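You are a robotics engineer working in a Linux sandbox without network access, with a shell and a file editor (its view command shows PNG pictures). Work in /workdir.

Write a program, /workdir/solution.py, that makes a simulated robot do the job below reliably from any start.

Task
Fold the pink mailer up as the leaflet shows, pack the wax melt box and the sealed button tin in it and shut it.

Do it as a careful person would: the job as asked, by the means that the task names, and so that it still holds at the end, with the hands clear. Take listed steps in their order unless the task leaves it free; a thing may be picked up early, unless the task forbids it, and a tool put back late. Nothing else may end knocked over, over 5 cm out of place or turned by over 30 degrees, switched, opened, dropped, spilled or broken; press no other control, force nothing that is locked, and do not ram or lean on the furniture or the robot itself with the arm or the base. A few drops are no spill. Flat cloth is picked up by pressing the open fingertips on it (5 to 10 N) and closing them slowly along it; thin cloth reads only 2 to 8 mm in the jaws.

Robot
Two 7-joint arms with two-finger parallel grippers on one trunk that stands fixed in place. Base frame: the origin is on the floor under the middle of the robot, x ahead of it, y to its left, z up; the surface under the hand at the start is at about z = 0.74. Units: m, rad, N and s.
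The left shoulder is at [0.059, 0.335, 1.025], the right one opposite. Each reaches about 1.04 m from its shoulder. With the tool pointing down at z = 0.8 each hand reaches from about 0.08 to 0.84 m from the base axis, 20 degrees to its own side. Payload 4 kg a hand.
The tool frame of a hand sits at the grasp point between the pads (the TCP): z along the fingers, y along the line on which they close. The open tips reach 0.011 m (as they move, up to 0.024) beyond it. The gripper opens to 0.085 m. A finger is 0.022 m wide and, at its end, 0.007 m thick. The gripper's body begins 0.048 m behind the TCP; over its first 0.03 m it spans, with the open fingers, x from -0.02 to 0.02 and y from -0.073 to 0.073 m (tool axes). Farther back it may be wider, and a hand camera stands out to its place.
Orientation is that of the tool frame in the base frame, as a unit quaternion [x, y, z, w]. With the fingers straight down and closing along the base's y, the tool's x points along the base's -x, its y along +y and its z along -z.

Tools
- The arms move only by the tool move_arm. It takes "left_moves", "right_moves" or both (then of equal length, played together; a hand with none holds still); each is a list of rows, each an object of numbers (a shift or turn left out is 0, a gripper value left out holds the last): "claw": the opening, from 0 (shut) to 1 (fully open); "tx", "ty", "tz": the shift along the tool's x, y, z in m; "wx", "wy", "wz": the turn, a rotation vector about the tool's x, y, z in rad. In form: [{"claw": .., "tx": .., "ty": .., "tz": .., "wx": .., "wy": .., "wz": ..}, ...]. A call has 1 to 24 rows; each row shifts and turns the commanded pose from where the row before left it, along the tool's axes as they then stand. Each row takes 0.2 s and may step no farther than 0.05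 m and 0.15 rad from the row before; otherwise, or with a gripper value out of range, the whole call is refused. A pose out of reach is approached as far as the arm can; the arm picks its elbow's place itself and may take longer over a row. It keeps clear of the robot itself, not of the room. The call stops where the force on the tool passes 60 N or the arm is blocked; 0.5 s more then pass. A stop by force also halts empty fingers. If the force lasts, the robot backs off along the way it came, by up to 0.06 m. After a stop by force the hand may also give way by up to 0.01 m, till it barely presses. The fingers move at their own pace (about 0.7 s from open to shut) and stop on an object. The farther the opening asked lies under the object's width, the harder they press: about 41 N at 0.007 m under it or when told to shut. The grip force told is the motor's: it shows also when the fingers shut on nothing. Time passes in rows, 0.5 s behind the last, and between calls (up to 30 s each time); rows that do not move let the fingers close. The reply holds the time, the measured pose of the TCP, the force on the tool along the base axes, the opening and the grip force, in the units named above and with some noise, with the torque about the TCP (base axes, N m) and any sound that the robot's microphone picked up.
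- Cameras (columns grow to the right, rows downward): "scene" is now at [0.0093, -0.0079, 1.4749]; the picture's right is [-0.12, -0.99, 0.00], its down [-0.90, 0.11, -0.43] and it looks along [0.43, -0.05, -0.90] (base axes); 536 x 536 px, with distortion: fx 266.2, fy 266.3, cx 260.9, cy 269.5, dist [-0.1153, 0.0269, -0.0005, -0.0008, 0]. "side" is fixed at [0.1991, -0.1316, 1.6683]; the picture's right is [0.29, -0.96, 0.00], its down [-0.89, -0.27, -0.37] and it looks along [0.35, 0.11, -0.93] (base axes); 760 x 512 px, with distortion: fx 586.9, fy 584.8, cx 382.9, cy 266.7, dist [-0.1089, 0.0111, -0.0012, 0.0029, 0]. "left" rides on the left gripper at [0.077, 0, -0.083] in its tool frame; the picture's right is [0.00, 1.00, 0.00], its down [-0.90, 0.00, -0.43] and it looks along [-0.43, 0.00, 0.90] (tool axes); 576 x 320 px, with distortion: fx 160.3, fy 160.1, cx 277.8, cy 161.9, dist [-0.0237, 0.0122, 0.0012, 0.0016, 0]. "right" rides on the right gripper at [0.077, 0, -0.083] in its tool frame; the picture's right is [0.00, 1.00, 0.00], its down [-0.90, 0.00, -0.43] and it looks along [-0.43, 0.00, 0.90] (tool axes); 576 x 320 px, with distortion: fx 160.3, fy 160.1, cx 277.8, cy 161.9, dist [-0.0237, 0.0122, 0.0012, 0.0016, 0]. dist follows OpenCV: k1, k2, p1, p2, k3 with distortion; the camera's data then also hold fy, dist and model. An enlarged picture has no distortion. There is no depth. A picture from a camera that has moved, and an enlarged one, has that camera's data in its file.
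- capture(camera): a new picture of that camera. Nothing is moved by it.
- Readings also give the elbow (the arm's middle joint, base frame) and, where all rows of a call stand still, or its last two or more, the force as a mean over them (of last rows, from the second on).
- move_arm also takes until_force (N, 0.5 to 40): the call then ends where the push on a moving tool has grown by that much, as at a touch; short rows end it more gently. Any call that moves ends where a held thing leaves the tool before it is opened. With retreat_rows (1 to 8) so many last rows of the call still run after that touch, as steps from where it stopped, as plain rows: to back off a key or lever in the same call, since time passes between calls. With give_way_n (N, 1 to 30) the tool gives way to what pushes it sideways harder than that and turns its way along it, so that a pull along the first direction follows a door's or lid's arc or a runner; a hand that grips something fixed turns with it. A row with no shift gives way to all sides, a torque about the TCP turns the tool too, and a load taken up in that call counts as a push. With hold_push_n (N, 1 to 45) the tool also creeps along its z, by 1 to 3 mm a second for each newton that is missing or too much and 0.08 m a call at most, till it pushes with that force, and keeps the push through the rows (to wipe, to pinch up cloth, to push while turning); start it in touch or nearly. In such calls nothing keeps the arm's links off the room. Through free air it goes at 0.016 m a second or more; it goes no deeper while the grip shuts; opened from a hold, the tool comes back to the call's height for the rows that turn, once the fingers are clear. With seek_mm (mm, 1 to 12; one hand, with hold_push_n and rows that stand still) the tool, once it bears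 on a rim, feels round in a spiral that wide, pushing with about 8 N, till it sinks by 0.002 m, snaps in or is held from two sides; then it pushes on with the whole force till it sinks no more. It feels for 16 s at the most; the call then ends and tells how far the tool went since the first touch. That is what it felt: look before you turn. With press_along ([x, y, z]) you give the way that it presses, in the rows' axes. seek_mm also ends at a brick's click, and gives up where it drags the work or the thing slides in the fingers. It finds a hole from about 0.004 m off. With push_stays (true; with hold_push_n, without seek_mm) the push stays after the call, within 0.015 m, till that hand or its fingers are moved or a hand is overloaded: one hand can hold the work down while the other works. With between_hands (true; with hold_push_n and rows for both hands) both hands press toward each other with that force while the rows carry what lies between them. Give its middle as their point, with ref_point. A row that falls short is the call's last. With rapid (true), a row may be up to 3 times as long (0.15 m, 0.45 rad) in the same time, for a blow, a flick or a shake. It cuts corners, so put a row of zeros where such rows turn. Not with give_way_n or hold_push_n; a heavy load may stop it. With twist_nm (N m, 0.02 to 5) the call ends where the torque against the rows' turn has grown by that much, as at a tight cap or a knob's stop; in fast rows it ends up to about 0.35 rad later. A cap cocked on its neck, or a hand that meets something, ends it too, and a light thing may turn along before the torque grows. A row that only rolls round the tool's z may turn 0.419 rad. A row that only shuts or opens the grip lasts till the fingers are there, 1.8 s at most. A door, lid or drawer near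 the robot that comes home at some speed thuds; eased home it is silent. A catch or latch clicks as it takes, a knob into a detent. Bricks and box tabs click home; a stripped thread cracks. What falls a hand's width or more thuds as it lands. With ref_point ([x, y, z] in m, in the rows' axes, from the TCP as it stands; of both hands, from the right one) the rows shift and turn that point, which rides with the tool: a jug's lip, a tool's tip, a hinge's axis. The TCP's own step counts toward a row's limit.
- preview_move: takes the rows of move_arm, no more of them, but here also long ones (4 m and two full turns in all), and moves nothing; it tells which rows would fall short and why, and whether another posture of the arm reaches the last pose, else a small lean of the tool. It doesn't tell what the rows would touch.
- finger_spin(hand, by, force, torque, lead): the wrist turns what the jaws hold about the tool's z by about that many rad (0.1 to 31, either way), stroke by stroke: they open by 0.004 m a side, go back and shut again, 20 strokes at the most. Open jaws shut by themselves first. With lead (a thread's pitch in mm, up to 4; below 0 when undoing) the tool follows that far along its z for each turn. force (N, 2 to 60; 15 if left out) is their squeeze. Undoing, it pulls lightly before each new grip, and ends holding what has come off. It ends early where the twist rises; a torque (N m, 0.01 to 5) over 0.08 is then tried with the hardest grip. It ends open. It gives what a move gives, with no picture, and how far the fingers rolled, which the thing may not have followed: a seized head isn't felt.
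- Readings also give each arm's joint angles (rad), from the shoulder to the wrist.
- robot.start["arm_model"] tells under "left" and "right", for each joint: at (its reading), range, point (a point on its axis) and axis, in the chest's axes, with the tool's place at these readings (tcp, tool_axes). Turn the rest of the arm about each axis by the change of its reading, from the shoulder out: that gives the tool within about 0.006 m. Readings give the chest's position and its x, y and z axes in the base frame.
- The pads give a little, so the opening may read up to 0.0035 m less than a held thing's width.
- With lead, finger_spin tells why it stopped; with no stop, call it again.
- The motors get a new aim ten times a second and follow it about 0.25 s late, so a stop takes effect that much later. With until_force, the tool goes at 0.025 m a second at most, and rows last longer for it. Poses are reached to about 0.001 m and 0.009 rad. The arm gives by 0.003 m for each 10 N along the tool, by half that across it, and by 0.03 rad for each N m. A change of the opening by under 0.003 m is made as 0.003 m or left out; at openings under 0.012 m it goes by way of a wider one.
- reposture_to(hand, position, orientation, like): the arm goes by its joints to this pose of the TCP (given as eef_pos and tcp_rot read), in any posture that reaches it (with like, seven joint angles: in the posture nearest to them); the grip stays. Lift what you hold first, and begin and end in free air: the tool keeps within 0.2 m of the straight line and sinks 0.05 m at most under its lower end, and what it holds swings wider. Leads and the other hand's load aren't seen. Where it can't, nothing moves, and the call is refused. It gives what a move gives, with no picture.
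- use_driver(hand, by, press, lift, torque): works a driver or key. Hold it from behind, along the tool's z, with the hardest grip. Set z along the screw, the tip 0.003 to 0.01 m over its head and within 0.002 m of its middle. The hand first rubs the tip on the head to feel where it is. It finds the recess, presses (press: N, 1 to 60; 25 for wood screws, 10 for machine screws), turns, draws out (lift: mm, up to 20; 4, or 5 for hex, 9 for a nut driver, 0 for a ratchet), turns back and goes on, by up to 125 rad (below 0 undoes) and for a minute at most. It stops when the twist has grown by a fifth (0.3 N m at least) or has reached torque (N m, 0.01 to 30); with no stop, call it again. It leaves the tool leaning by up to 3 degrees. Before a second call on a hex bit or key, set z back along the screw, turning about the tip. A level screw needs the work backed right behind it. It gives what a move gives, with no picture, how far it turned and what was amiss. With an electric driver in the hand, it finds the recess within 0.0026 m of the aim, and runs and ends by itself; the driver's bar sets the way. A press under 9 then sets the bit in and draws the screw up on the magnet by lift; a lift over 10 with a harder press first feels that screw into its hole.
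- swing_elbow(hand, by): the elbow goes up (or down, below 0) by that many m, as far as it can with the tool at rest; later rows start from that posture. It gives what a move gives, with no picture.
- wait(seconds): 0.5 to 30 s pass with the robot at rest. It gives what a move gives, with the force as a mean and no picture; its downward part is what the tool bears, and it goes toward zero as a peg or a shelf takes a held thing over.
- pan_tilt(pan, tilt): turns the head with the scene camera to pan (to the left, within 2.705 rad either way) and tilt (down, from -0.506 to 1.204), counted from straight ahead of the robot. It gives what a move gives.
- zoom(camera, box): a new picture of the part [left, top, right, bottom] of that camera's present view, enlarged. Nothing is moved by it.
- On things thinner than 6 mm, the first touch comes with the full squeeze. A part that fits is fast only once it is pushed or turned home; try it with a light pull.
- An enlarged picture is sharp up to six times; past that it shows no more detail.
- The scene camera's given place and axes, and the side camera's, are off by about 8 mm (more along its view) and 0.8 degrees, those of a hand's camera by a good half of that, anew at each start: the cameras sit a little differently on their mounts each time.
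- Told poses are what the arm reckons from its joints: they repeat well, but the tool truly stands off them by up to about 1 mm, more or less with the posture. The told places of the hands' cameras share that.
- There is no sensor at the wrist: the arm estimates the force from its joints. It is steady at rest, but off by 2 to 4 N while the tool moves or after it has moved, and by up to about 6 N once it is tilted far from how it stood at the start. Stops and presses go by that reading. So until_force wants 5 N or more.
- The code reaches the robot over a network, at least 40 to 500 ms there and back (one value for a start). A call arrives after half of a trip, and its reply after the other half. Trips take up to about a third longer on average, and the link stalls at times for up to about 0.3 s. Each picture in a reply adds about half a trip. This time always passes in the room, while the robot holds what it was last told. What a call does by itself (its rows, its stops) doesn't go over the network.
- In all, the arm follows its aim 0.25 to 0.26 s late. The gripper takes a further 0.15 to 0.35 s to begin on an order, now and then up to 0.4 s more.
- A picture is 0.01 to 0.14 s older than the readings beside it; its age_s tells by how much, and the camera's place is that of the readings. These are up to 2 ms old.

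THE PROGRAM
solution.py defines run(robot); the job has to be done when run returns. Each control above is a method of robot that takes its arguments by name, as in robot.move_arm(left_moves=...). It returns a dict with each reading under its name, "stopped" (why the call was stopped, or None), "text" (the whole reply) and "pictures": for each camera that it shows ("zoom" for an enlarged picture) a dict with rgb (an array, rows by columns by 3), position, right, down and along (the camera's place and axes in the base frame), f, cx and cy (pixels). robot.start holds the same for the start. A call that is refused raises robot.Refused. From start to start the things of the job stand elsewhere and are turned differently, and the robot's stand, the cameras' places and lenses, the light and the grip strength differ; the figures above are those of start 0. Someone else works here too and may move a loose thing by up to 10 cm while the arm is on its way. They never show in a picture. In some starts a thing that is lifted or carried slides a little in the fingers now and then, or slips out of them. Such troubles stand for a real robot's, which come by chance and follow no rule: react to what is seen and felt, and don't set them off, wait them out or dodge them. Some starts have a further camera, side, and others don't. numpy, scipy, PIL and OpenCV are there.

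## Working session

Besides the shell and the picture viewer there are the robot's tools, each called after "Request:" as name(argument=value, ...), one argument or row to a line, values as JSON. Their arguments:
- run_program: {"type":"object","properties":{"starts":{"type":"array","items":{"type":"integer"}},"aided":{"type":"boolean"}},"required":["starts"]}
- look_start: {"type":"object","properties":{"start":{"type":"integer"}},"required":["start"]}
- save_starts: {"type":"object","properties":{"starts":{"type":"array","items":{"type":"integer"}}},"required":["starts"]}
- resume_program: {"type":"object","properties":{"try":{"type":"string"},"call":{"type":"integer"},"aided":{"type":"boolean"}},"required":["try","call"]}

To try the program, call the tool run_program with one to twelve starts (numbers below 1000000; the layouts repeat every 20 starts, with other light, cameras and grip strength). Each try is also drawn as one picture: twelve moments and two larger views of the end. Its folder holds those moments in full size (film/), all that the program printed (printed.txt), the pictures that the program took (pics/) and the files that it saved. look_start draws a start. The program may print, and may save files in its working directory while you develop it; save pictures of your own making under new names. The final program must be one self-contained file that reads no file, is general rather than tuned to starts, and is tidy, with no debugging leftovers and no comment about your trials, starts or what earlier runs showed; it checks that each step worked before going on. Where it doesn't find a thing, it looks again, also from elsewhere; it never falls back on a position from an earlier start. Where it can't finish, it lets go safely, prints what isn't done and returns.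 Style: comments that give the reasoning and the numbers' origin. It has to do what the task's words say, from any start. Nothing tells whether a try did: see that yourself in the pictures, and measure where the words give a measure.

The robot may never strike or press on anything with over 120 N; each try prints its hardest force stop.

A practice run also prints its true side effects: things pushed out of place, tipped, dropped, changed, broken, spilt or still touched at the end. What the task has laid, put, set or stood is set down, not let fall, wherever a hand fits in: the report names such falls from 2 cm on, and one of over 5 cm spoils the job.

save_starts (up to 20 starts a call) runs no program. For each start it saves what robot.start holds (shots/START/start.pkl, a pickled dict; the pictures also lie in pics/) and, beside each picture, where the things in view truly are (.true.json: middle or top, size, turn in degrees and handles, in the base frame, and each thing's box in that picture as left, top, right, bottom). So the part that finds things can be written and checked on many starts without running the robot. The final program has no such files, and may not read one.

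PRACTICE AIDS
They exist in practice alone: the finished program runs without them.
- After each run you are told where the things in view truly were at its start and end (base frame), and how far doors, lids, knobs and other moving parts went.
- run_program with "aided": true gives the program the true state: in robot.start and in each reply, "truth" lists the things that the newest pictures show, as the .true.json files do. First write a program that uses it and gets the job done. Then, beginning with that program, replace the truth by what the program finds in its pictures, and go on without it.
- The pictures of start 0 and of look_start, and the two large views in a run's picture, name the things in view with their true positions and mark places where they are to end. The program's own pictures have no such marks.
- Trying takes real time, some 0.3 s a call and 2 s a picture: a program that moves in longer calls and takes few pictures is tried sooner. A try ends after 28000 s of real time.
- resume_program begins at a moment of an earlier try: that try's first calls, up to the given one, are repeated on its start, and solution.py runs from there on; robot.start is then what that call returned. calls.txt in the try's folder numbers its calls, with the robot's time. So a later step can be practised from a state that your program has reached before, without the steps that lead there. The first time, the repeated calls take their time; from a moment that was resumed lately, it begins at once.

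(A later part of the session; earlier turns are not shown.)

View /workdir/dev/v.png

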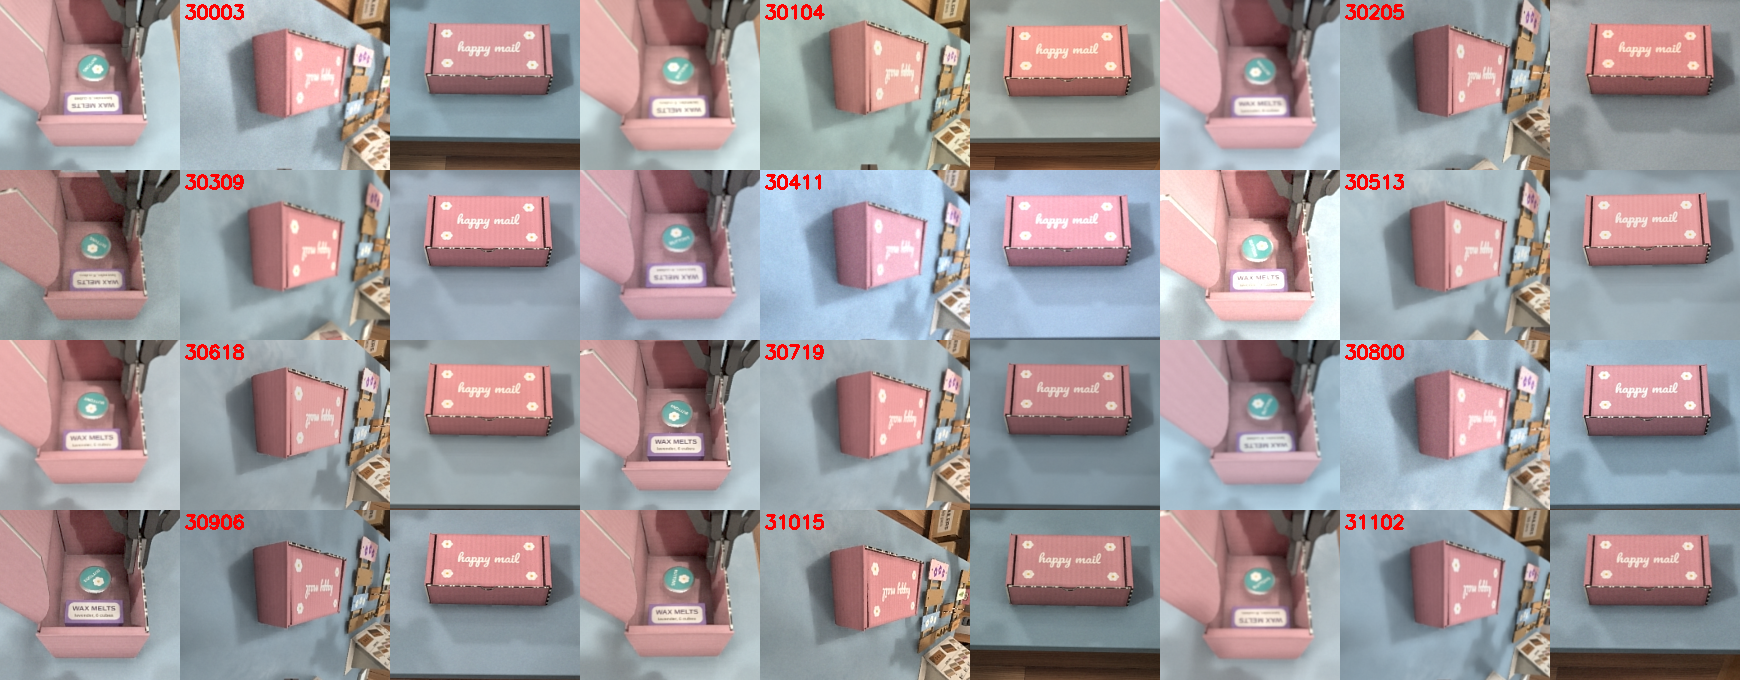

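```bash
cd /workdir && sed -n 1,520p solution.py
```

```text
"""Fold the pink mailer, pack the wax melt box and the button tin in it, and shut it.

Lengths are in mm and angles in degrees. Poses are 4 x 4 matrices. Most are given in the mailer's
frame: the origin is on the table under the middle of its floor, x runs to the right, y toward
the lid, z up. A hand is named by its side, +1 or -1; the arms are mirror images, so a move is
written for the right hand and mirrored for the left.

A model of the blank, panels hinged on creases, is fitted to the pictures to tell where the mailer
is and how far each crease is folded. Waypoints are the model's dimensions plus room for the fingers.
"""
from contextlib import suppress

import cv2
import numpy as np
from scipy.optimize import least_squares
from scipy.spatial.transform import Rotation

RIGHT, LEFT = 1, -1
HAND = {RIGHT: 'right', LEFT: 'left'}
TABLE = 740.0  # height of the table top, from the robot's description
inv = np.linalg.inv


class Failed(Exception):
    """A step did not have the effect that it should have had."""


# ---------------------------------------------------------------- geometry

def sin(angle):
    return np.sin(np.radians(angle))


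def cos(angle):
    return np.cos(np.radians(angle))


def wrap(angle, low=-180, period=360):
    return (angle - low) % period + low


def rot(x=0, y=0, z=0):
    """Rotation matrix of a rotation vector."""
    return cv2.Rodrigues(np.radians([x, y, z]))[0]


def pose(point=(0, 0, 0), rotation=np.eye(3)):
    matrix = np.eye(4)
    matrix[:3, :3], matrix[:3, 3] = rotation, point
    return matrix


def shift(x=0, y=0, z=0):
    return pose((x, y, z))


def about(rotation, point):
    """The motion that turns everything about a point."""
    return pose(np.asarray(point, float) - rotation @ point, rotation)


def apply(matrix, points):
    return np.asarray(points, float) @ matrix[:3, :3].T + matrix[:3, 3]


def frame(place):
    """The frame of a thing that lies on the table at (x, y, yaw), in the base frame."""
    return pose((place[0], place[1], TABLE), rot(z=place[2]))


def span(start, end, step):
    """Even steps from just after start up to end."""
    return np.linspace(start, end, max(1, int(np.ceil(abs(end - start) / step))) + 1)[1:]


def down(azimuth, lean=0):
    """Fingers down, the hand's camera toward the azimuth, the wrist leaning out toward +x.

    At -90 the camera is on the robot's side and the jaws close along x; at 180 they close along y.
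    """
    return rot(y=lean) @ rot(z=azimuth) @ np.diag([1., -1, -1])


def tip_reach(opening):
    """How far the tips stand beyond the TCP: they swing on 57.5 mm links, from 11 mm when open."""
    return np.sqrt(57.5 ** 2 - (opening / 2 - 5.6) ** 2) - 33


def tips(point, rotation, opening=0, offset=(0, 0, 0)):
    """The TCP pose that puts the middle between the tips, plus an offset in tool axes, at a point."""
    return pose(point - rotation @ (np.array([0, 0, tip_reach(opening)]) + offset), rotation)


def mirror(matrix, side):
    return matrix if side == RIGHT else np.diag([-1., 1, 1, 1]) @ matrix @ np.diag([1., -1, 1, 1])


# ---------------------------------------------------------------- the blank

CARD = 2.7  # thickness; the creases hinge in the middle of it
MID = CARD / 2
FRONT, BACK, LID, FLAP = -52.6, 52.6, 117.6, 218.9  # y of the cross creases in the flat blank
WALL = 65  # height of the walls


def blank_panels():
    """For each panel, as measured on the flat blank: parent, a point on the crease, its axis, outline."""
    def band(x, near, far):
        return [(-x, near), (x, near), (x, far), (-x, far)]

    def both_halves(half):
        return half + [(-x, y) for x, y in reversed(half)]

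    panels = {
        'floor': (None, (0, 0), (0, 0), band(93.3, FRONT, BACK)),
        'front': ('floor', (0, FRONT), (-1, 0),
                  both_halves([(90, FRONT), (90, -117.5), (11, -117.5), (8, -109.5), (1, -106.5)])),
        'back': ('floor', (0, BACK), (1, 0), band(90, BACK, LID)),
        'lid': ('back', (0, LID), (1, 0), band(82, LID, FLAP)),
        'flap': ('lid', (0, FLAP), (1, 0), both_halves([(76.5, FLAP), (76.5, 258), (72, 269), (60, 277)])),
    }
    ear = np.array([(89.9, 55.8), (133, 55.8), (137, 59), (137, 100), (113, 114), (89.9, 115.5)])
    tabbed = [(165, 49), (227, 46.5), (227, 38), (230, 35), (230, 19), (227, 16)]
    for side, hand in HAND.items():
        for name, parent, crease, outline in (
                ('front ear', 'front', 89.9, ear * (1, -1)),
                ('back ear', 'back', 89.9, ear),
                ('outer', 'floor', 93.3, [(93.3, -53), (158.3, -53), (158.3, 53), (93.3, 53)]),
                ('top', f'{hand} outer', 158.3, [(158.3, -49), (165, -49), (165, 49), (158.3, 49)]),
                ('inner', f'{hand} top', 165, tabbed + [(x, -y) for x, y in reversed(tabbed)]),
                ('wing', 'lid', 82, [(82, 120), (100, 125), (114, 135), (136, 163), (136, 192), (82, 212)])):
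            panels[f'{hand} {name}'] = (parent, (side * crease, 0), (0, -side), np.array(outline) * (side, 1))
    return panels


PANELS = blank_panels()


def panel_frames(folds):
    """Where each panel of the flat blank has been carried to by the given crease angles."""
    frames = {None: np.eye(4)}
    for name, (parent, crease, axis, _) in PANELS.items():
        frames[name] = frames[parent] @ about(rot(*np.multiply(axis, folds.get(name, 0))), [*crease, MID])
    del frames[None]
    return frames


def along_outline(outline, step):
    """Evenly spaced points on a closed outline, and the direction in which it runs at each."""
    points, directions = [], []
    for start, end in zip(np.array(outline), np.roll(outline, -1, 0)):
        length = np.linalg.norm(end - start)
        count = max(1, round(length / step))
        points.append(start + np.outer((np.arange(count) + .5) / count, end - start))
        directions.append(np.tile((end - start) / length, (count, 1)))
    return np.vstack(points), np.vstack(directions)


def at_height(points, z):
    return np.c_[points, np.full(len(points), z)]


def panel_points(folds, step=12, inset=0):
    """Points round all panels, drawn in toward each panel's middle by the share inset."""
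    points = []
    for name, matrix in panel_frames(folds).items():
        rim = along_outline(PANELS[name][3], step)[0]
        points.append(apply(matrix, at_height(rim + inset * (rim.mean(0) - rim), MID)))
    return np.vstack(points)


# ---------------------------------------------------------------- moving

class OutOfReach(Failed):
    """An arm has fallen short of a pose."""


class Slipped(Failed):
    """What a hand carried has left its fingers."""


def to_chart(matrix, side):
    """Position, lean and azimuth of a base frame pose.

    Straight lines in these numbers never roll the wrist through the end of its range, which lies
    45 degrees from the posture with the camera toward the robot.
    """
    z = matrix[:3, 2]
    level = np.hypot(*z[:2])
    lean = np.array([z[1], -z[0]]) * np.degrees(np.arctan2(level, -z[2])) / max(level, 1e-9)
    upright = rot(*-lean) @ matrix[:3, :3]
    return np.array([*matrix[:3, 3], *lean, wrap(np.degrees(np.arctan2(upright[1, 0], upright[0, 0])), -135 * side)])


def from_chart(chart):
    return pose(chart[:3], rot(*chart[3:5]) @ down(chart[5]))


def row_between(start, end):
    step = inv(start) @ end
    values = (*step[:3, 3] / 1000, *Rotation.from_matrix(step[:3, :3]).as_rotvec())
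    return {key: round(float(value), 8) for key, value in zip(('tx', 'ty', 'tz', 'wx', 'wy', 'wz'), values)}


class Arms:
    """Turns paths of poses, given in self.frame, into the relative rows of move_arm."""

    def __init__(self, robot):
        self.robot, self.reading, self.frame = robot, robot.start, np.eye(4)
        self.command = {side: self.measured(side) for side in HAND}
        self.claw = {side: None for side in HAND}
        self.clicks = 0

    def measured(self, side):
        return pose(np.multiply(self.reading[f'{HAND[side]}_eef_pos'], 1000),
                    Rotation.from_quat(self.reading[f'{HAND[side]}_tcp_rot']).as_matrix())

    def aim(self, side):
        return inv(self.frame) @ self.command[side]

    def opening(self, side):
        return self.reading[f'{HAND[side]}_opening'] * 1000

    def force(self, side):
        return self.frame[:3, :3].T @ self.reading[f'{HAND[side]}_ft_force']

    def limbs(self):
        """Balls, as (centre, radius) in the base frame, that cover the fingers, hands and forearms."""
        balls = []
        for side, hand in HAND.items():
            tool, half = self.measured(side), self.opening(side) / 2
            for way in (-1, 1):
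                finger = np.linspace((0, way * (half + 4), tip_reach(2 * half) - 8), (0, way * (half / 2 + 24), -45), 7)
                balls += zip(apply(tool, finger), np.linspace(14, 24, 7))
            wrist, elbow = apply(tool, (0, 0, -310)), np.multiply(self.reading[f'{hand}_elbow'], 1000)
            arm = np.vstack([np.linspace(apply(tool, (0, 0, -110)), wrist, 6), np.linspace(wrist, elbow, 10)])
            balls += [(point, 55) for point in arm]
        return balls

    def note(self, reading):
        """Keep a reply, and count the clicks that the microphone heard."""
        self.reading = reading
        self.clicks += sum(line.count('click') for line in reading['text'].splitlines() if line.startswith('heard'))

    def wait(self, seconds):
        self.note(self.robot.wait(seconds=seconds))

    def reposture(self, side, target, joints):
        """Go to a pose in the base frame with about these joint angles, unless the arm has them already."""
        if np.abs(np.subtract(self.reading[f'{HAND[side]}_joint angles'], joints)).max() > .15:
            self.note(self.robot.reposture_to(hand=HAND[side], position=(target[:3, 3] / 1000).tolist(), like=joints,
                                              orientation=Rotation.from_matrix(target[:3, :3]).as_quat().tolist()))
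            self.command[side] = self.measured(side)

    def rows(self, waypoints, step, turn):
        """The rows of one call, the poses where they end, and how many waypoints are behind each row."""
        here = {side: self.command[side] for side in waypoints[0]}
        rows, passed = {side: [] for side in here}, [0]
        for index, waypoint in enumerate(waypoints):
            start = {side: to_chart(here[side], side) for side in here}
            change = {side: to_chart(waypoint[side], side) - start[side] for side in here}
            length = max(max(np.linalg.norm(d[:3]) / step, (np.hypot(*d[3:5]) + abs(d[5])) / turn)
                         for d in change.values())
            count = max(1, int(np.ceil(length - 1e-6)))
            for k in range(1, count + 1):
                if len(passed) > 24:  # a call takes 24 rows
                    return rows, here, passed
                passed.append(index + (k == count))
                for side in here:
                    there = from_chart(start[side] + change[side] * k / count)
                    rows[side].append(row_between(here[side], there))
                    here[side] = there
        return rows, here, passed

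    def go(self, paths, grip=None, step=45, turn=8.4, dwell=0, touch=None, carrying=False):
        """Move each hand of paths through its poses, together. True if the move ended at a touch.

        grip gives openings, which are ordered with the first row; step and turn limit a row, by default to
        just under the 50 mm and 0.15 rad allowed; dwell adds rows at rest; touch is the force that ends the move.
        """
        paths = {side: path if isinstance(path, list) else [path] for side, path in paths.items()}
        count = max(map(len, paths.values())) + dwell
        waypoints = [{side: self.frame @ path[min(i, len(path) - 1)] for side, path in paths.items()}
                     for i in range(count)]
        setbacks = 0
        while waypoints:
            rows, ends, passed = self.rows(waypoints, step, turn)
            for side, opening in (grip or {}).items():
                if opening != self.claw[side]:
                    self.claw[side] = opening
                    rows[side][0]['claw'] = float(np.clip(opening / 85, 0, 1))
            options = {'until_force': touch} if touch else {}
            self.note(self.robot.move_arm(**{f'{HAND[side]}_moves': rows[side] for side in rows}, **options))
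            stop, short = self.reading['stopped'], 'out of reach' in self.reading['text']
            self.command.update({side: self.measured(side) for side in rows} if stop or short else ends)
            if not stop and not short:
                waypoints = waypoints[passed[-1]:]
                continue
            setbacks += 1
            if not stop:
                # Rows are relative: after one that fell short, the last waypoint is aimed at anew.
                waypoints = waypoints[min(passed[-1], len(waypoints) - 1):]
            elif 'left the tool' in stop:
                if carrying:
                    raise Slipped('it slipped out of the fingers')
                # Card that merely lay between the fingers is reported in this way, too.
                waypoints = waypoints[passed[int(stop.split('row ')[1].split()[0]) - 1]:]
                self.claw.update({side: None for side in grip or {}})
            elif touch and 'as much as was asked' in stop:
                return True
            else:
                raise Failed(stop)
            if setbacks > 3:
                raise OutOfReach('a pose is out of reach')
        return False

    def grip(self, side, opening):
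        self.go({side: self.aim(side)}, grip={side: opening})

    def back_out(self, side, distance):
        self.go({side: self.aim(side) @ shift(z=-distance)})


# ---------------------------------------------------------------- seeing

def sample(image, pixels):
    """Values of an image at an array of (column, row) positions; 0 outside it."""
    flat = np.asarray(pixels, np.float32).reshape(-1, 2)
    count = len(flat)
    grid = np.pad(flat, ((0, 1024 - count % 1024), (0, 0))).reshape(-1, 1024, 2)
    values = cv2.remap(np.asarray(image, np.float32), grid[..., 0], grid[..., 1], cv2.INTER_LINEAR)
    return values.ravel()[:count].reshape(np.shape(pixels)[:-1])


def fill(image, outline, value=1):
    cv2.fillPoly(image, [np.round(np.multiply(outline, 16)).astype(np.int32)], value, shift=4)


def disc(radius):
    return cv2.getStructuringElement(cv2.MORPH_ELLIPSE, (2 * radius + 1,) * 2)


def distance_to(mask):
    """How far each pixel is from a patch of the mask; lines and specks are left out."""
    return cv2.distanceTransform(1 - cv2.morphologyEx(np.uint8(mask), cv2.MORPH_OPEN, disc(2)), cv2.DIST_L2, 3)


RIMS = [along_outline(panel[3], 5) for panel in PANELS.values()]
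RIM_PANEL = np.concatenate([np.full(len(rim[0]), i) for i, rim in enumerate(RIMS)])
RIM_POINTS, RIM_DIRECTIONS = (np.vstack(part) for part in zip(*RIMS))
# Corners and points between them, since the lenses bend straight edges.
OUTLINES = [np.linspace(panel[3], np.roll(panel[3], -1, 0), 3, endpoint=False, axis=1).reshape(-1, 2)
            for panel in PANELS.values()]


def folded(points, panels, place, folds):
    """Points of the flat blank, each on the panel of that index, in the base frame."""
    matrices = (frame(place) @ np.array(list(panel_frames(folds).values())))[panels]
    return np.einsum('nij,nj->ni', matrices[:, :3, :3], points) + matrices[:, :3, 3]


class View:
    """A picture, sorted by colour, with the means to project into it."""

    def __init__(self, picture, error, limbs=()):
        self.error = error  # the camera's offset on its mount: a shift and a turn, in its own axes
        self.origin = np.multiply(picture['position'], 1000)
        self.axes = np.array([picture['right'], picture['down'], picture['along']])
        self.focal = np.array([picture['f'], picture.get('fy', picture['f'])])
        self.centre = np.array([picture['cx'], picture['cy']]) - .5
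        self.lens = picture.get('dist', np.zeros(5))
        # Ratios to green stay the same in light and shade. Measured logarithms, as (red, blue): table
        # (-0.125, 0.055), card (0.31, 0), wax box (0.22, 0.35), tin (under -0.4, 0), wood (over 0.1, under -0.25).
        rgb = cv2.GaussianBlur(picture['rgb'].astype(np.float32), (0, 0), .8) + 4
        red, blue = np.log(rgb[..., 0] / rgb[..., 1]), np.log(rgb[..., 2] / rgb[..., 1])
        lit, glaring = rgb.max(-1) > 55, rgb.max(-1) > 252
        # A camera's colour cast is read off the table: nothing else that is as large in the picture is as blue.
        coolness = np.where(lit, blue - red, -1)
        bluest = coolness >= np.percentile(coolness, 93)
        bare = lit & ~glaring & (np.hypot(red - np.median(red[bluest]), blue - np.median(blue[bluest])) < .08)
        if bare.mean() > .01:
            red -= (np.median(red[bare]) + .125) * ~glaring
            blue -= (np.median(blue[bare]) - .055) * ~glaring
        # Black fingers and white arms take on the colour of the light, so whatever they may cover is left out.
        hidden = np.zeros(red.shape, np.uint8)
        for point, radius in limbs:
            depth = (point - self.origin) @ self.axes[2]
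            if depth > 2 * radius:
                cv2.circle(hidden, tuple(map(int, self.project(point))), int(radius * self.focal[0] / depth), 1, -1)
        clear = lit & (hidden == 0)
        self.red = red
        self.card = clear & (red > np.where(glaring, .08, .14)) & (np.abs(blue) < .14)
        self.table = lit & (red < np.where(glaring, -.03, -.05)) & (red > -.28) & (blue > -.03) & (blue < .2)
        # Strong glare burns card as white as paper, while the table stays tinted.
        self.maybe_card = self.card | clear & glaring & (red >= -.03) & (np.abs(blue) < .14)
        # Glare pales the tin's label to (-0.2, -0.04), which is still greener than the table.
        self.colours = {'teal': lit & ((red < -.33) & (blue < .2) | (red < -.16) & (blue < -.015)),
                        'purple': (rgb.max(-1) > 25) & (red > .03) & (blue > np.where(lit, .15, .25)),
                        'pale': clear & (rgb.min(-1) > 100) & (red > -.05) & (blue > -.14) & ~self.card}
        # +1 on card, -1 on what is surely not card, 0 where one can't tell.
        self.vote = np.float32(self.card) - (self.table | clear & ~self.maybe_card & ((red < .14) | (blue < -.25)))
        # The leaflet's drawings are as pink as the card and would pass for a lid that leans back. So for the
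        # creases, pink does not count where paper, measured at (0.06, -0.08), is nearer to it than the table.
        paper = clear & (rgb.min(-1) > 75) & (red > -.05) & (red < .14) & (blue > -.25) & (blue < .1)
        self.strict_vote = self.vote - (self.card & (distance_to(paper) < distance_to(self.table)))

    def project(self, points):
        local = ((points - self.origin) @ self.axes.T - self.error[:3]) @ rot(*self.error[3:])
        x, y = np.moveaxis(np.clip(local[..., :2] / np.maximum(local[..., 2:], 1), -3, 3), -1, 0)
        k1, k2, p1, p2, _ = self.lens
        r2 = x * x + y * y
        gain = 1 + k1 * r2 + k2 * r2 * r2
        return np.stack([x * gain + 2 * p1 * x * y + p2 * (r2 + 2 * x * x),
                         y * gain + p1 * (r2 + 2 * y * y) + 2 * p2 * x * y], -1) * self.focal + self.centre

    def silhouette(self, place, folds):
        """The pixels that the model covers."""
        image = np.zeros(self.red.shape, np.uint8)
        for outline, matrix in zip(OUTLINES, panel_frames(folds).values()):
            for z in (0, CARD):
                fill(image, self.project(apply(frame(place) @ matrix, at_height(outline, z))))
        return image

    def agreement(self, place, folds):
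        """Card less background inside the model's silhouette, in square mm at the mailer."""
        pixel = np.linalg.norm(frame(place)[:3, 3] - self.origin) / self.focal[0]
        return float((self.silhouette(place, folds) * self.strict_vote).sum()) * pixel ** 2

    def edges(self, place, folds, reach):
        """Rim points on the model's silhouette, their panels, the card's edge next to each, its normal."""
        low, high = at_height(RIM_POINTS, 0), at_height(RIM_POINTS, CARD)
        pixels, upper, ahead = (self.project(folded(points, RIM_PANEL, place, folds))
                                for points in (low, high, low + at_height(RIM_DIRECTIONS, 0)))
        normals = (ahead - pixels)[:, ::-1] * (1, -1)
        normals /= np.maximum(np.linalg.norm(normals, axis=1, keepdims=True), 1e-6)
        model = self.silhouette(place, folds)
        normals[sample(model, pixels + 3 * normals) > sample(model, pixels - 3 * normals)] *= -1
        outer = (((upper - pixels) * normals).sum(1) > 0)[:, None]
        points, pixels = np.where(outer, high, low), np.where(outer, upper, pixels)
        on_rim = ((sample(model, pixels + 2 * normals) + sample(model, pixels + 5 * normals) < .1)
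                  & (sample(model, pixels - 2 * normals) > .9))
        # The edge is where the colour is half way between card 3 pixels inside and table 3 outside.
        steps = np.arange(-reach - 3, reach + 3.1, .5)
        line = pixels[:, None] + steps[:, None] * normals[:, None]
        red = sample(self.red, line)
        half = (red[:, :-13] + red[:, 13:]) / 2
        before, after = red[:, 6:-7] - half, red[:, 7:-6] - half
        is_edge = ((sample(self.maybe_card, line)[:, :-13] > .9) & (sample(self.table, line)[:, 13:] > .9)
                   & (before > 0) & (after <= 0))
        distance = np.where(is_edge, steps[6:-7] + .5 * before / np.maximum(before - after, 1e-6), 99)
        distance = distance[np.arange(len(distance)), np.abs(distance).argmin(1)]
        good = on_rim & (distance < 99)
        return points[good], RIM_PANEL[good], (pixels + distance[:, None] * normals)[good], normals[good]


def search_mailer(view, place, folds, reach, turn, inset=.12):
    """The place within reach and turn of the given one that lays most of the model on card, and that share."""
    points = panel_points(folds, 30, inset)
    best = (place, -1)
    for reach, turn, step in ((reach, turn, 20), (15, 6, 5)):  # coarse, then fine
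        centre = best[0]
        steps = np.arange(-reach, reach + 1, step)
        shifts = at_height(np.stack(np.meshgrid(steps, steps), -1).reshape(-1, 2), 0)
        for yaw in np.arange(-turn, turn + .1, step * .4):
            pixels = view.project(apply(frame(centre + (0, 0, yaw)), points) + shifts[:, None])
            scores = sample(view.vote, pixels).mean(1)
            if scores.max() > best[1]:
                best = (centre + (*shifts[scores.argmax(), :2], yaw), scores.max())
    return best


def scan_fold(views, place, folds, name, angles):
    """Of the angles at which a crease fits the pictures about equally well, the nearest to the expected one."""
    scores = np.array([sum(view.agreement(place, {**folds, name: angle}) for view in views) for angle in angles])
    # Leaving the expected angle has to be paid for, with 2 square mm a degree.
    return angles[(scores - 2 * np.abs(angles - folds.get(name, 0))).argmax()]


def fit_mailer(views, place, folds, loose=(), errors=()):
    """Fit the place, the loose creases and the cameras' errors to the card's edges.

    Returns the place, the folds and the number of edge points within 1.5 pixels of the model.
    """
    def unpack(x):
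        for error, values in zip(errors, x[3 + len(loose):].reshape(-1, 6)):
            error[:] = values
        return x[:3], {**folds, **dict(zip(loose, x[3:]))}

    def misses(x):
        model = unpack(x)
        return np.concatenate([((view.project(folded(points, panels, *model)) - pixels) * normals).sum(1)
                               for view, (points, panels, pixels, normals) in zip(views, edges)])

    def residuals(x):  # edges that lie far off weigh less
        miss = misses(x)
        return np.r_[miss / (1 + (3 * miss / reach) ** 2) ** .25, (x - expected) / doubt]

    x = np.concatenate([place, [folds.get(name, 0) for name in loose], *errors])
    expected = np.r_[x[:3 + len(loose)], np.zeros(6 * len(errors))]
    # The cameras' errors are of the size that the robot's description gives.
    doubt = np.array([10, 10, 5] + [5] * len(loose) + [5, 5, 5, .5, .5, .5] * len(errors))
    for reach in (12, 6, 3):  # how many pixels from the model an edge is looked for
        edges = [view.edges(*unpack(x), reach) for view in views]
        x = least_squares(residuals, x, x_scale='jac', max_nfev=12).x
    return *unpack(x), int((np.abs(misses(x)) < 1.5).sum())


class Item:
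    """A thing to be packed: its measured size, and the part of it that shows its colour."""
    HEIGHT = 17

    def __init__(self, name, colour, width, length):
        self.name, self.colour, self.width, self.length, self.place = name, colour, width, length, None
        self.is_round = width == length
        if self.is_round:  # the tin's label, 41 mm across, on its top
            self.corners = np.array([(20.5 * cos(a), 20.5 * sin(a), self.HEIGHT) for a in range(0, 360, 10)])
        else:
            self.corners = np.array([(x * length / 2, y * width / 2, z)
                                     for x in (-1, 1) for y in (-1, 1) for z in (0, self.HEIGHT)])
```

```bash
cd /workdir && sed -n 520,1000p solution.py
```

```text
    def footprint(self, place):
        if self.is_round:
            return np.array([place[:2] + self.width / 2 * np.array([cos(a), sin(a)]) for a in range(0, 360, 30)])
        rim = along_outline(np.array([(-1, -1), (1, -1), (1, 1), (-1, 1)]) * (self.length / 2, self.width / 2), 9)[0]
        return apply(frame(place), at_height(rim, 0))[:, :2]

    def find(self, view, centre, reach, floor=0):
        """Its place (x, y, yaw) in the base frame within reach of the centre, or None."""
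        cell = max(1, reach / 300)
        steps = np.arange(-reach, reach, cell)
        grid = np.stack(np.meshgrid(steps + centre[0], steps + centre[1]), -1)
        top = TABLE + floor + self.HEIGHT
        # The picture is laid out on the plane of the item's top, where sizes are true.
        pixels = view.project(np.dstack([grid, np.full(grid.shape[:2], top)]))
        coloured, pale = (np.uint8(sample(view.colours[colour], pixels) > .5) for colour in (self.colour, 'pale'))
        masks = [cv2.morphologyEx(coloured, cv2.MORPH_CLOSE, disc(int(9 / cell)))]
        if not self.is_round:
            # From afar the thin frame round the wax box's white label is lost, so the label is taken in, too.
            labelled = coloured | pale & (cv2.distanceTransform(1 - coloured, cv2.DIST_L2, 3) < 45 / cell)
            masks.append(cv2.morphologyEx(cv2.morphologyEx(labelled, cv2.MORPH_CLOSE, disc(int(4 / cell))),
                                          cv2.MORPH_OPEN, disc(int(4 / cell))))
        directions = np.array([(cos(a), sin(a)) for a in range(0, 360, 15)])

        def extents(x):
            corners = apply(frame(x[:3]), self.corners + (0, 0, floor))
            rays = corners - view.origin
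            seen = view.origin[:2] + rays[:, :2] * (top - view.origin[2]) / rays[:, 2:]
            return (seen @ directions.T).max(0) + x[3]  # x[3]: blur makes the patch larger or smaller all round

        # A patch counts as the item if its outline fits the item's to within a pixel and 1.5 mm.
        best, least = None, 1
        contours = [contour for mask in masks
                    for contour in cv2.findContours(mask, cv2.RETR_EXTERNAL, cv2.CHAIN_APPROX_SIMPLE)[0]]
        for contour in contours:
            hull = cv2.convexHull(grid[contour[:, 0, 1], contour[:, 0, 0]].astype(np.float32))[:, 0]
            if cv2.contourArea(hull) < .3 * self.width * self.length:
                continue
            middle, (first, second), yaw = cv2.minAreaRect(hull)
            found = (hull @ directions.T).max(0)
            guess = [*middle, yaw + 90 * (first < second), 0]
            fit = least_squares(lambda x: np.r_[extents(x) - found, 1.5 * x[3]], guess)
            pixel = np.linalg.norm(view.origin - (*middle, top)) / view.focal[0]
            misfit = np.sqrt(np.mean(fit.fun ** 2)) / (1.5 + pixel)
            if misfit < least:
                best, least = fit.x[:3], misfit
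        return best


class Room:
    """A map of the table: how far each point is from what stands on it, apart from the job's things."""
    CELL = 4
    CORNER = np.array([100, -600])

    def __init__(self, view, own_points):
        x, y = np.meshgrid(np.arange(225) * self.CELL + self.CORNER[0], np.arange(300) * self.CELL + self.CORNER[1])
        bare = (sample(view.table, view.project(np.dstack([x, y, np.full(x.shape, TABLE)]))) > .5).astype(np.uint8)
        bare = cv2.morphologyEx(bare, cv2.MORPH_OPEN, disc(2))
        _, labels, stats, _ = cv2.connectedComponentsWithStats(bare)
        large = np.isin(labels, 1 + np.flatnonzero(stats[1:, cv2.CC_STAT_AREA] > 300))
        # The table's edges run along the base axes. The blank may hang over its front and right ones.
        self.front = x[0, (large.sum(0) > 15).argmax()]
        self.right = y[(large.sum(1) > 15).argmax(), 0]
        own = np.zeros_like(bare)
        for column, row in np.round(self.cells(own_points)).astype(int):
            cv2.circle(own, (column, row), 3, 1, -1)
        own = cv2.morphologyEx(own, cv2.MORPH_CLOSE, disc(14))
        free = large | (own > 0) | (x < self.front + 12) | (y < self.right + 12)
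        free = cv2.morphologyEx(free.astype(np.uint8), cv2.MORPH_CLOSE, disc(2))
        self.distance = self.CELL * (cv2.distanceTransform(free, cv2.DIST_L2, 5)
                                     - cv2.distanceTransform(1 - free, cv2.DIST_L2, 5))

    def cells(self, points):
        return (np.asarray(points)[..., :2] - self.CORNER) / self.CELL

    def clearance(self, points):
        return sample(self.distance, self.cells(points))

    def nearest_free(self, place, points, margin=85):
        """The nearest place, turned alike and at least margin behind the table's edge, where the points are clear."""
        steps = np.arange(-150, 151, 5)
        shifts = np.stack(np.meshgrid(steps, steps), -1).reshape(-1, 2)
        clear = self.clearance(apply(frame(place), points)[:, :2] + shifts[:, None]).min(1)
        lacking = np.maximum(0, 14 - clear) + np.maximum(0, self.front + margin - place[0] - shifts[:, 0])
        # Giving way toward the robot is preferred to giving way sideways.
        return place + (*shifts[(20 * lacking + np.hypot(shifts[:, 0], 2 * shifts[:, 1])).argmin()], 0)


# ---------------------------------------------------------------- the job

BENCH = np.array([455., 0, -90])  # where both arms keep clear of their joints' ends at every fold
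CENTROID = np.array([0, 60., 0])  # of the flat blank
READY = tips([250, -40, 150], down(-90))  # beside the mailer, clear of its raised lid and wings
AWAY = tips([380, -70, 270], down(-120))  # from BENCH: out of the head camera's way
# Joint angles at AWAY, from the arm's model. An elbow that starts high swings inward, and winds the arm up, when
# the hand comes near the robot; one that starts far out sinks to the table when the hand is turned level.
ELBOW_HIGH = [-1.25, .45, -1.53, 1.8, .45, 1.36, 2.23]
ELBOW_HALF = [-1.19, .73, -1.81, 1.8, .7, 1.56, 1.9]
ELBOW_OUT = [-1.0, 1.05, -2.1, 1.8, .9, 1.88, 1.56]
# The holding hand pinches the front wall beside its thumb notch and leans out of the other's way.
HOLD = pose([30, FRONT, 52], down(0, 25))
GRASP_HEIGHT = 4.5  # of the tips, when they take an item
CARRY_HEIGHT = 36  # of the tips: the item just clears the other item and the rack
EDGEWISE = down(90, 90)  # fingers level, from the right, to pinch a panel of the flat blank by its faces


def lid_frame(lid, flap=0):
    """Carries a point of the flat lid, or flap, to where it stands with the back wall upright."""
    return panel_frames({'back': 90, 'lid': lid, 'flap': flap})['flap']


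def between(start, end, share):
    """The frame part way between two places, turning about the blank's centroid."""
    first, last = (np.r_[apply(frame(place), CENTROID)[:2], place[2]] for place in (start, end))
    return frame(first + share * (last - first)) @ shift(*-CENTROID)


def place_of(matrix):
    return np.array([*matrix[:2, 3], wrap(np.degrees(np.arctan2(matrix[1, 0], matrix[0, 0])), -270)])


def gap(points, others):
    return np.linalg.norm(points[:, None, :2] - others[None, :, :2], axis=2).min()


class Job:
    def __init__(self, robot):
        self.robot, self.arms = robot, Arms(robot)
        self.errors = {camera: np.zeros(6) for camera in ('scene', 'left', 'right')}
        self.wax, self.tin = Item('wax melt box', 'purple', 36, 78), Item('button tin', 'teal', 48, 48)
        self.folds, self.room, self.bench = {}, None, BENCH
        self.holder = None  # the hand that pinches the front wall
        self.carried = None  # the hand that carries an item
        self.clicks_before = {}  # the count of clicks when a side wall was first tried
        self.set_place(BENCH)

    def set_place(self, place):
        self.place = np.array(place, float)
        self.arms.frame = frame(place)

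    def local(self, points):
        """Points on the table, from the base frame into the mailer's."""
        return apply(inv(self.arms.frame), at_height(np.atleast_2d(points)[:, :2], TABLE))

    def in_room(self, matrix, place=BENCH):
        """A pose laid out for a mailer at that place, wherever the mailer is now."""
        return inv(self.arms.frame) @ frame(place) @ matrix

    def move(self, side, path, grip=None, **options):
        """Move one hand along a path written for the right hand."""
        path = [mirror(matrix, side) for matrix in (path if isinstance(path, list) else [path])]
        return self.arms.go({side: path}, grip=None if grip is None else {side: grip}, **options)

    def retire(self, *sides, elbow=ELBOW_HALF):
        """Take hands aside and give their arms a known posture, as the arms drift from it along every path."""
        aside = {side: frame(BENCH) @ mirror(AWAY, side) for side in sides}
        paths = {side: inv(self.arms.frame) @ pose(target[:3, 3], self.arms.command[side][:3, :3])
                 for side, target in aside.items() if np.abs(target - self.arms.command[side]).max() > 5}
        if paths:
            with suppress(OutOfReach):
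                self.arms.go(paths)
        for side, target in aside.items():
            self.arms.reposture(side, target, elbow)

    # ---- looking

    def scene_view(self, box=None):
        """An enlarged part of the head camera's picture; by default the part round the mailer."""
        if box is None:
            corners = apply(self.arms.frame, [(x, y, 0) for x in (-280, 280) for y in (-160, 330)])
            pixels = self.whole_scene.project(corners)
            box = np.clip([*pixels.min(0), *pixels.max(0)], 0, self.whole_scene.red.shape[0])
        reading = self.robot.zoom(camera='scene', box=[int(value) for value in box])
        return View(reading['pictures']['zoom'], self.errors['scene'], self.arms.limbs())

    def hand_view(self, side):
        picture = self.robot.capture(camera=HAND[side])['pictures'][HAND[side]]
        return View(picture, self.errors[HAND[side]], self.arms.limbs())

    def measure(self, hands=(), **ranges):
        """Measure the mailer's place and the creases named, each within its range. True if it has been moved."""
        views = [self.scene_view()] + [self.hand_view(side) for side in hands]
        start = self.place
        if not self.holder:
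            # Anyone may have pushed it by up to 100 mm since the last look. The first crease is tried at several
            # angles, or one that is not as expected would pass for such a push.
            guesses = [self.folds] + [{**self.folds, name: angle} for name, limits in list(ranges.items())[:1]
                                      for angle in np.linspace(*limits, 5)]
            found = [(search_mailer(views[0], start, folds, 120, 32)[0], folds) for folds in guesses]
            moved = max(found, key=lambda model: views[0].agreement(*model))
            if views[0].agreement(*moved) > max(views[0].agreement(start, folds) for folds in guesses) + 1500:
                start = moved[0]
        for _ in range(min(2, len(ranges))):
            for name, (low, high) in ranges.items():
                self.folds[name] = scan_fold(views, start, self.folds, name, np.arange(low, high + 1, 4.))
        place, self.folds, support = fit_mailer(views, start, self.folds, list(ranges))
        if support < 40:  # edge points lie 5 mm apart
            raise Failed('the mailer is not to be seen where it was')
        self.folds.update({name: np.clip(self.folds[name], *limits) for name, limits in ranges.items()})
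        distance = gap(place[None], self.place[None]) + 3 * abs(wrap(place[2] - self.place[2]))
        self.set_place(place)
        return distance > 15

    def survey(self):
        """Find the blank, calibrate the cameras on it, find the items and map the table."""
        for side in HAND:
            self.arms.reposture(side, frame(BENCH) @ mirror(AWAY, side), ELBOW_HALF)
        for error in self.errors.values():
            error[:] = 0
        self.robot.pan_tilt(pan=0, tilt=1.1)
        self.whole_scene = View(self.robot.capture(camera='scene')['pictures']['scene'], self.errors['scene'])
        self.set_place(self.find_blank())
        # The cameras sit a few mm off their given places. One blank seen from all round tells how far.
        views = [self.scene_view()]
        over_blank = (*apply(self.arms.frame, CENTROID)[:2] - (60, 0), -90)
        for side in HAND:
            for point, azimuth in (([170, 20, 150], -90), ([-50, 20, 170], 180), ([120, 110, 130], 90)):
                view_pose = self.in_room(mirror(tips(point, down(azimuth)), side), over_blank)
                self.arms.go({side: view_pose}, grip={side: 0}, dwell=2)
                views.append(self.hand_view(side))
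            self.retire(*HAND)
        views.append(self.scene_view())
        place = fit_mailer(views[:1], self.place, {})[0]
        for _ in range(2):
            place, _, support = fit_mailer(views[:-1], place, {}, errors=list(self.errors.values()))
        # The last picture tells whether it has lain still. In full view, it gives some 300 edge points.
        last_place, _, last_support = fit_mailer(views[-1:], place, {})
        if support < 500 or last_support < 120 or np.abs(last_place - place).max() > 3:
            raise Failed('the pictures of the blank do not agree')
        self.set_place(place)
        view = self.find_items(self.wax, self.tin)
        self.room = Room(view, np.vstack([apply(self.arms.frame, panel_points({}))[:, :2],
                                          *(item.footprint(item.place) for item in (self.wax, self.tin))]))
        # Folded, the mailer and the hands behind it take the room of this strip.
        self.bench = self.room.nearest_free(BENCH, at_height([(x, 205) for x in range(-120, 121, 20)]
                                                             + [(x, 0) for x in (-235, 235)], 0))

    def find_blank(self):
        """Look for the flat blank with the head camera and, failing that, with each hand's from high above."""
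        for side in (None, *HAND):
            view = self.whole_scene
            if side:
                self.arms.go({side: self.in_room(mirror(tips([40, -20, 330], down(-90)), side))}, grip={side: 0})
                view = self.hand_view(side)
                self.retire(side)
            # Points half way in on their panels stay on the card, although the camera is not yet calibrated.
            place, score = search_mailer(view, BENCH, {}, 260, 180, inset=.5)
            if score > .6:  # four fifths of them lie on card
                return place_of(frame(search_mailer(view, place, {}, 20, 8)[0]))
        raise Failed('no flat pink blank is to be seen')

    def find_items(self, *items):
        """Look over the whole table for the items; returns the head camera's view of it."""
        self.retire(*HAND)
        view = self.scene_view([95, 105, 435, 385])
        for item in items:
            place = item.find(view, (560, 0), 540)
            # Failing that, the hands' cameras look: first where it last was, then all round and into the box.
            spots = [(LEFT, 260, 100), (RIGHT, 260, 100), (RIGHT, 0, 0), (LEFT, 280, -70), (RIGHT, 280, -70)]
            if item.place is not None:
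                x, y, _ = apply(inv(frame(BENCH)), (*item.place[:2], TABLE))
                spots.sort(key=lambda spot: np.hypot(spot[0] * spot[1] - x, spot[2] - y))
            while place is None and spots:
                place = self.look_closer(item, *spots.pop(0))
            if place is None:
                raise Failed(f'the {item.name} is nowhere to be seen')
            item.place = place
        return view

    def look_closer(self, item, side, x, y):
        """Look for an item with that hand's camera from above a spot."""
        anchor = self.place if 'back' in self.folds else BENCH
        self.arms.go({side: [self.in_room(mirror(tips(point, down(-110)), side), anchor)
                             for point in ([260, -30, 200], [x, y, 150])]}, grip={side: 70})
        place = item.find(self.hand_view(side), apply(frame(anchor), (side * x, y + 30, 0)), 260)
        self.arms.go({side: self.in_room(mirror(tips([260, -30, 200], down(-110)), side), anchor)})
        self.retire(*HAND)
        return place

    # ---- carrying the items

    def grasps(self, item, side, place):
        """The azimuths, in the mailer's frame, with which that hand can take the item at that place, best first."""
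        # The wrist's range, for the right hand in the base frame, turns with the arm about its shoulder.
        bearing = np.degrees(np.arctan2(side * place[1] + 335, place[0] - 59))
        last = 162 + bearing
        if item.is_round:
            azimuths = np.arange(last - 12, last - 200, -30)
        else:
            azimuths = wrap(side * place[2], last - 180, 180) - np.array([0, 180])
        return list(side * azimuths[azimuths > last - 250] - self.place[2])

    def free_grasp(self, item, side, box_place=None):
        """An azimuth with which the hand comes down on the item clear of the raised mailer; None if there is none."""
        raised = panel_points(self.folds)
        raised = apply(frame(self.place if box_place is None else box_place), raised[raised[:, 2] > 20])
        for azimuth in self.grasps(item, side, item.place):
            x, y, _ = apply(inv(frame((*item.place[:2], azimuth + self.place[2]))), raised).T
            # The hand seen from above, with 10 mm to spare: body and open jaws, and its camera.
            if not np.any((np.abs(x) < 55) & (np.abs(y) < 85) | (x > 0) & (x < 108) & (np.abs(y) < 58)):
                return azimuth
        return None

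    def round_the_lid(self, side, point, azimuth, z, opening):
        """Poses that lead from beside the mailer to a point near it, round its lid and wings."""
        if 'back' not in self.folds:
            return [tips([*point[:2], z], down(azimuth), opening)]
        wide = side * max(side * point[0], 255)
        return [tips([side * 255, -10, z], down(-90), opening), tips([wide, point[1], z], down(azimuth), opening),
                tips([*point[:2], z], down(azimuth), opening)]

    def pick(self, item, side):
        """Take an item off the table; returns the azimuth of the grasp."""
        def over(z):
            return tips([*self.local(item.place)[0, :2], z], down(azimuth), item.width)

        def still_there():
            seen = item.find(self.hand_view(side), item.place, 170)
            if seen is None:
                return True  # glare can hide it from this camera; the touch and the jaws' opening will tell
            moved, item.place = gap(seen[None], item.place[None]), seen
            return moved < 12

        azimuth = self.free_grasp(item, side)
        if azimuth is None:
            raise Failed(f'the {item.name} lies too near the mailer')
        self.arms.go({side: self.round_the_lid(side, self.local(item.place)[0], azimuth, 130, item.width)},
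                     grip={side: item.width + 30})
        for z in (45, None):
            if not still_there():
                raise Failed(f'the {item.name} has been moved')
            if not item.is_round:
                azimuth += wrap(item.place[2] - self.place[2] - azimuth, -90, 180)
            self.arms.go({side: over(z or 28)})
        # Deep, for a sure hold, yet above the card, should the item lie beside the blank.
        if self.arms.go({side: over(GRASP_HEIGHT)}, touch=12):
            raise Failed(f'the fingers came down on something at the {item.name}')
        self.arms.grip(side, item.width - 5)  # about 15 N: firm, and no harm to a carton
        if abs(self.arms.opening(side) - item.width + .5) > 2.5:
            raise Failed(f'the fingers did not close on the {item.name}')
        self.carried = side
        return azimuth

    def set_down(self, side, item, point, azimuth, floor=0):
        """Lower the carried item until it stands, and let go."""
        def over(z):
            return tips([*point[:2], floor + GRASP_HEIGHT + z], down(azimuth), item.width)

        self.arms.go({side: over(18)}, carrying=True)
        self.arms.go({side: over(.3)}, touch=8, carrying=True)  # it may have slid down in the fingers
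        self.arms.grip(side, item.width + 7)
        self.carried = None

    def park(self, item, swept):
        """Set an item aside, clear of the points that the work will sweep over."""
        other = self.tin if item is self.wax else self.wax
        side = RIGHT if item.place[1] < 0 else LEFT
        azimuth = self.pick(item, side)
        x, y = (grid.ravel() for grid in np.meshgrid(np.arange(300, 700, 10), -side * np.arange(100, 400, 10)))
        spots = np.c_[x, y]
        room = np.min([np.linalg.norm(spots[:, None] - swept[:, :2], axis=2).min(1) - item.length / 2 - 30,
                       np.linalg.norm(spots - other.place[:2], axis=1) - 130, self.room.clearance(spots) - 75,
                       x - self.room.front - 60, y - self.room.right - 40], axis=0)
        # Best beside the lid, where a hand can later fetch it past the raised box.
        spot = spots[(20 * np.maximum(0, -room) + np.linalg.norm(spots - (600, -side * 260), axis=1)).argmin()]
        start, goal = self.local([item.place[:2], spot])
        turned = 150 * side - self.place[2]
        self.arms.go({side: [tips([*start[:2], CARRY_HEIGHT], down(azimuth), item.width),
                             tips([*goal[:2], CARRY_HEIGHT], down(turned), item.width)]}, carrying=True)
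        self.set_down(side, item, goal, turned)
        self.arms.back_out(side, 130)
        item.place = np.r_[spot, 0]

    # ---- laying the blank out

    def route(self):
        """Places along which the flat blank can slide to where it is folded: lid away, as near the bench as may be."""
        points = panel_points({}, 25)
        margin = 155  # the finger that lifts the front wall stands on the table before it
        goal = self.room.nearest_free(BENCH - (15, 0, 0), points, margin)
        # Nearer to the robot, the left arm needs the blank a little to the right to bend its elbow enough.
        goal = self.room.nearest_free(goal - (0, .3 * max(0, BENCH[0] - 15 - goal[0]), 0), points, margin)
        shares = span(0, 1, 1 / max(1, abs(goal[2] - self.place[2]) / 8, gap(goal[None], self.place[None]) / 25))
        straight = [place_of(between(self.place, goal, share)) for share in shares[:-1]]
        return [self.room.nearest_free(place, points) for place in straight] + [goal]

    def lay_out(self):
        """Clear the items out of the way and slide the blank square in front of the robot."""
        self.find_items(self.wax, self.tin)
        self.measure()
        for _ in range(12):  # the wrists follow a turn of about 50 degrees, so it may take several drags
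            route = self.route()
            side_lanes = [(x, y, 0) for x in range(-280, 281, 20) for y in (-45, 0, 45)]
            swept = np.vstack([apply(frame(place), panel_points({}, 20)) for place in route]
                              + [apply(between(route[-1], self.bench, share), side_lanes) for share in (0, .5, 1)])
            in_the_way = [item for item in (self.wax, self.tin) if gap(item.footprint(item.place), swept) < 16]
            if in_the_way:
                self.retire(*HAND)
                self.park(in_the_way[0], swept)
                self.find_items(self.wax, self.tin)
            elif np.all(np.abs(route[-1] - self.place) < (9, 12, 3)):
                return
            else:
                self.drag([place for place in route if abs(place[2] - self.place[2]) <= 48])
        raise Failed('the blank does not follow the fingers')

    def drag(self, route):
        """Slide the blank along the places with a fingertip of each hand pressed on it."""
        start, half_way = self.place, place_of(between(self.place, route[-1], .5))
        spots = panel_points({}, 12, .55)
        nearest = np.minimum(*(apply(frame(place), spots)[:, 0] for place in (start, route[-1])))
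        on_table = nearest > self.room.front + 30
        x, y, _ = apply(frame(half_way), spots).T
        # Far apart and on a line through the centroid, the two fingers steer it best.
        away = np.abs(x - apply(frame(half_way), CENTROID)[0])
        spot = {side: spots[(-side * y - .4 * away + 1000 * on_table).argmax()] for side in HAND}

        def finger(side, z):
            return tips([*spot[side][:2], z], down(180 - 45 * side - half_way[2]))

        self.arms.go({side: [finger(side, 150), finger(side, 60)] for side in HAND}, grip={side: 0 for side in HAND})
        if not self.measure():
            self.arms.go({side: finger(side, 9) for side in HAND})
            self.arms.go({side: finger(side, -1) for side in HAND}, step=5)  # the arms give: about 7 N each
            motions = [self.in_room(np.eye(4), place) for place in route]
            self.arms.go({side: [motion @ finger(side, -1) for motion in motions] for side in HAND}, step=12, turn=5)
            self.set_place(route[-1])
        self.arms.go({side: shift(z=140) @ self.arms.aim(side) for side in HAND})
        self.measure()

    # ---- holding the mailer by its front wall

    def check_pinch(self, side, what):
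        if not 1.5 < self.arms.opening(side) < 7:  # a load pries the jaws open by up to 3 mm
            raise Failed(f'the {HAND[side]} hand does not hold the {what}')

    def hold(self, side):
        """Have that hand pinch the front wall and keep it upright."""
        if self.holder == side:
            return self.check_pinch(side, 'front wall')
        self.retire(side)
        if self.holder:
            self.move(side, [pose([150, FRONT, 170], down(0, 40)), HOLD @ shift(z=-60), HOLD], 50)
            self.arms.grip(side, 0)
            self.check_pinch(side, 'front wall')
            self.let_go()
            self.holder = side
            return None
        for _ in range(3):
            # A wall that has sprung back is taken as it leans, then set upright.
            leaning = about(rot(x=.7 * (90 - self.folds['front'])), [0, FRONT, MID]) @ HOLD
            self.move(side, leaning @ shift(z=-90), 50)
            if not self.measure([side]):
                break
        self.move(side, [leaning @ shift(z=-45), leaning])
        self.arms.grip(side, 0)
        self.holder = side
        self.check_pinch(side, 'front wall')
        self.move(side, HOLD)
        self.folds['front'] = 90
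        return None

    def let_go(self):
        """Release the front wall."""
        if self.holder:
            side, self.holder = self.holder, None
            self.arms.grip(side, 50)
            self.arms.back_out(side, 60)
            self.move(side, pose([170, FRONT, 180], down(0, 30)))
            self.retire(side)

    def begin(self, side, elbow=ELBOW_HALF):
        """Free that hand for a fold while the other holds the mailer."""
        self.hold(-side)
        self.retire(side, elbow=elbow)

    def slide(self, goal):
        """Slide the held mailer over the table."""
        self.arms.go({self.holder: self.in_room(mirror(HOLD, self.holder), goal)}, step=20, turn=4)
        self.set_place(goal)
```

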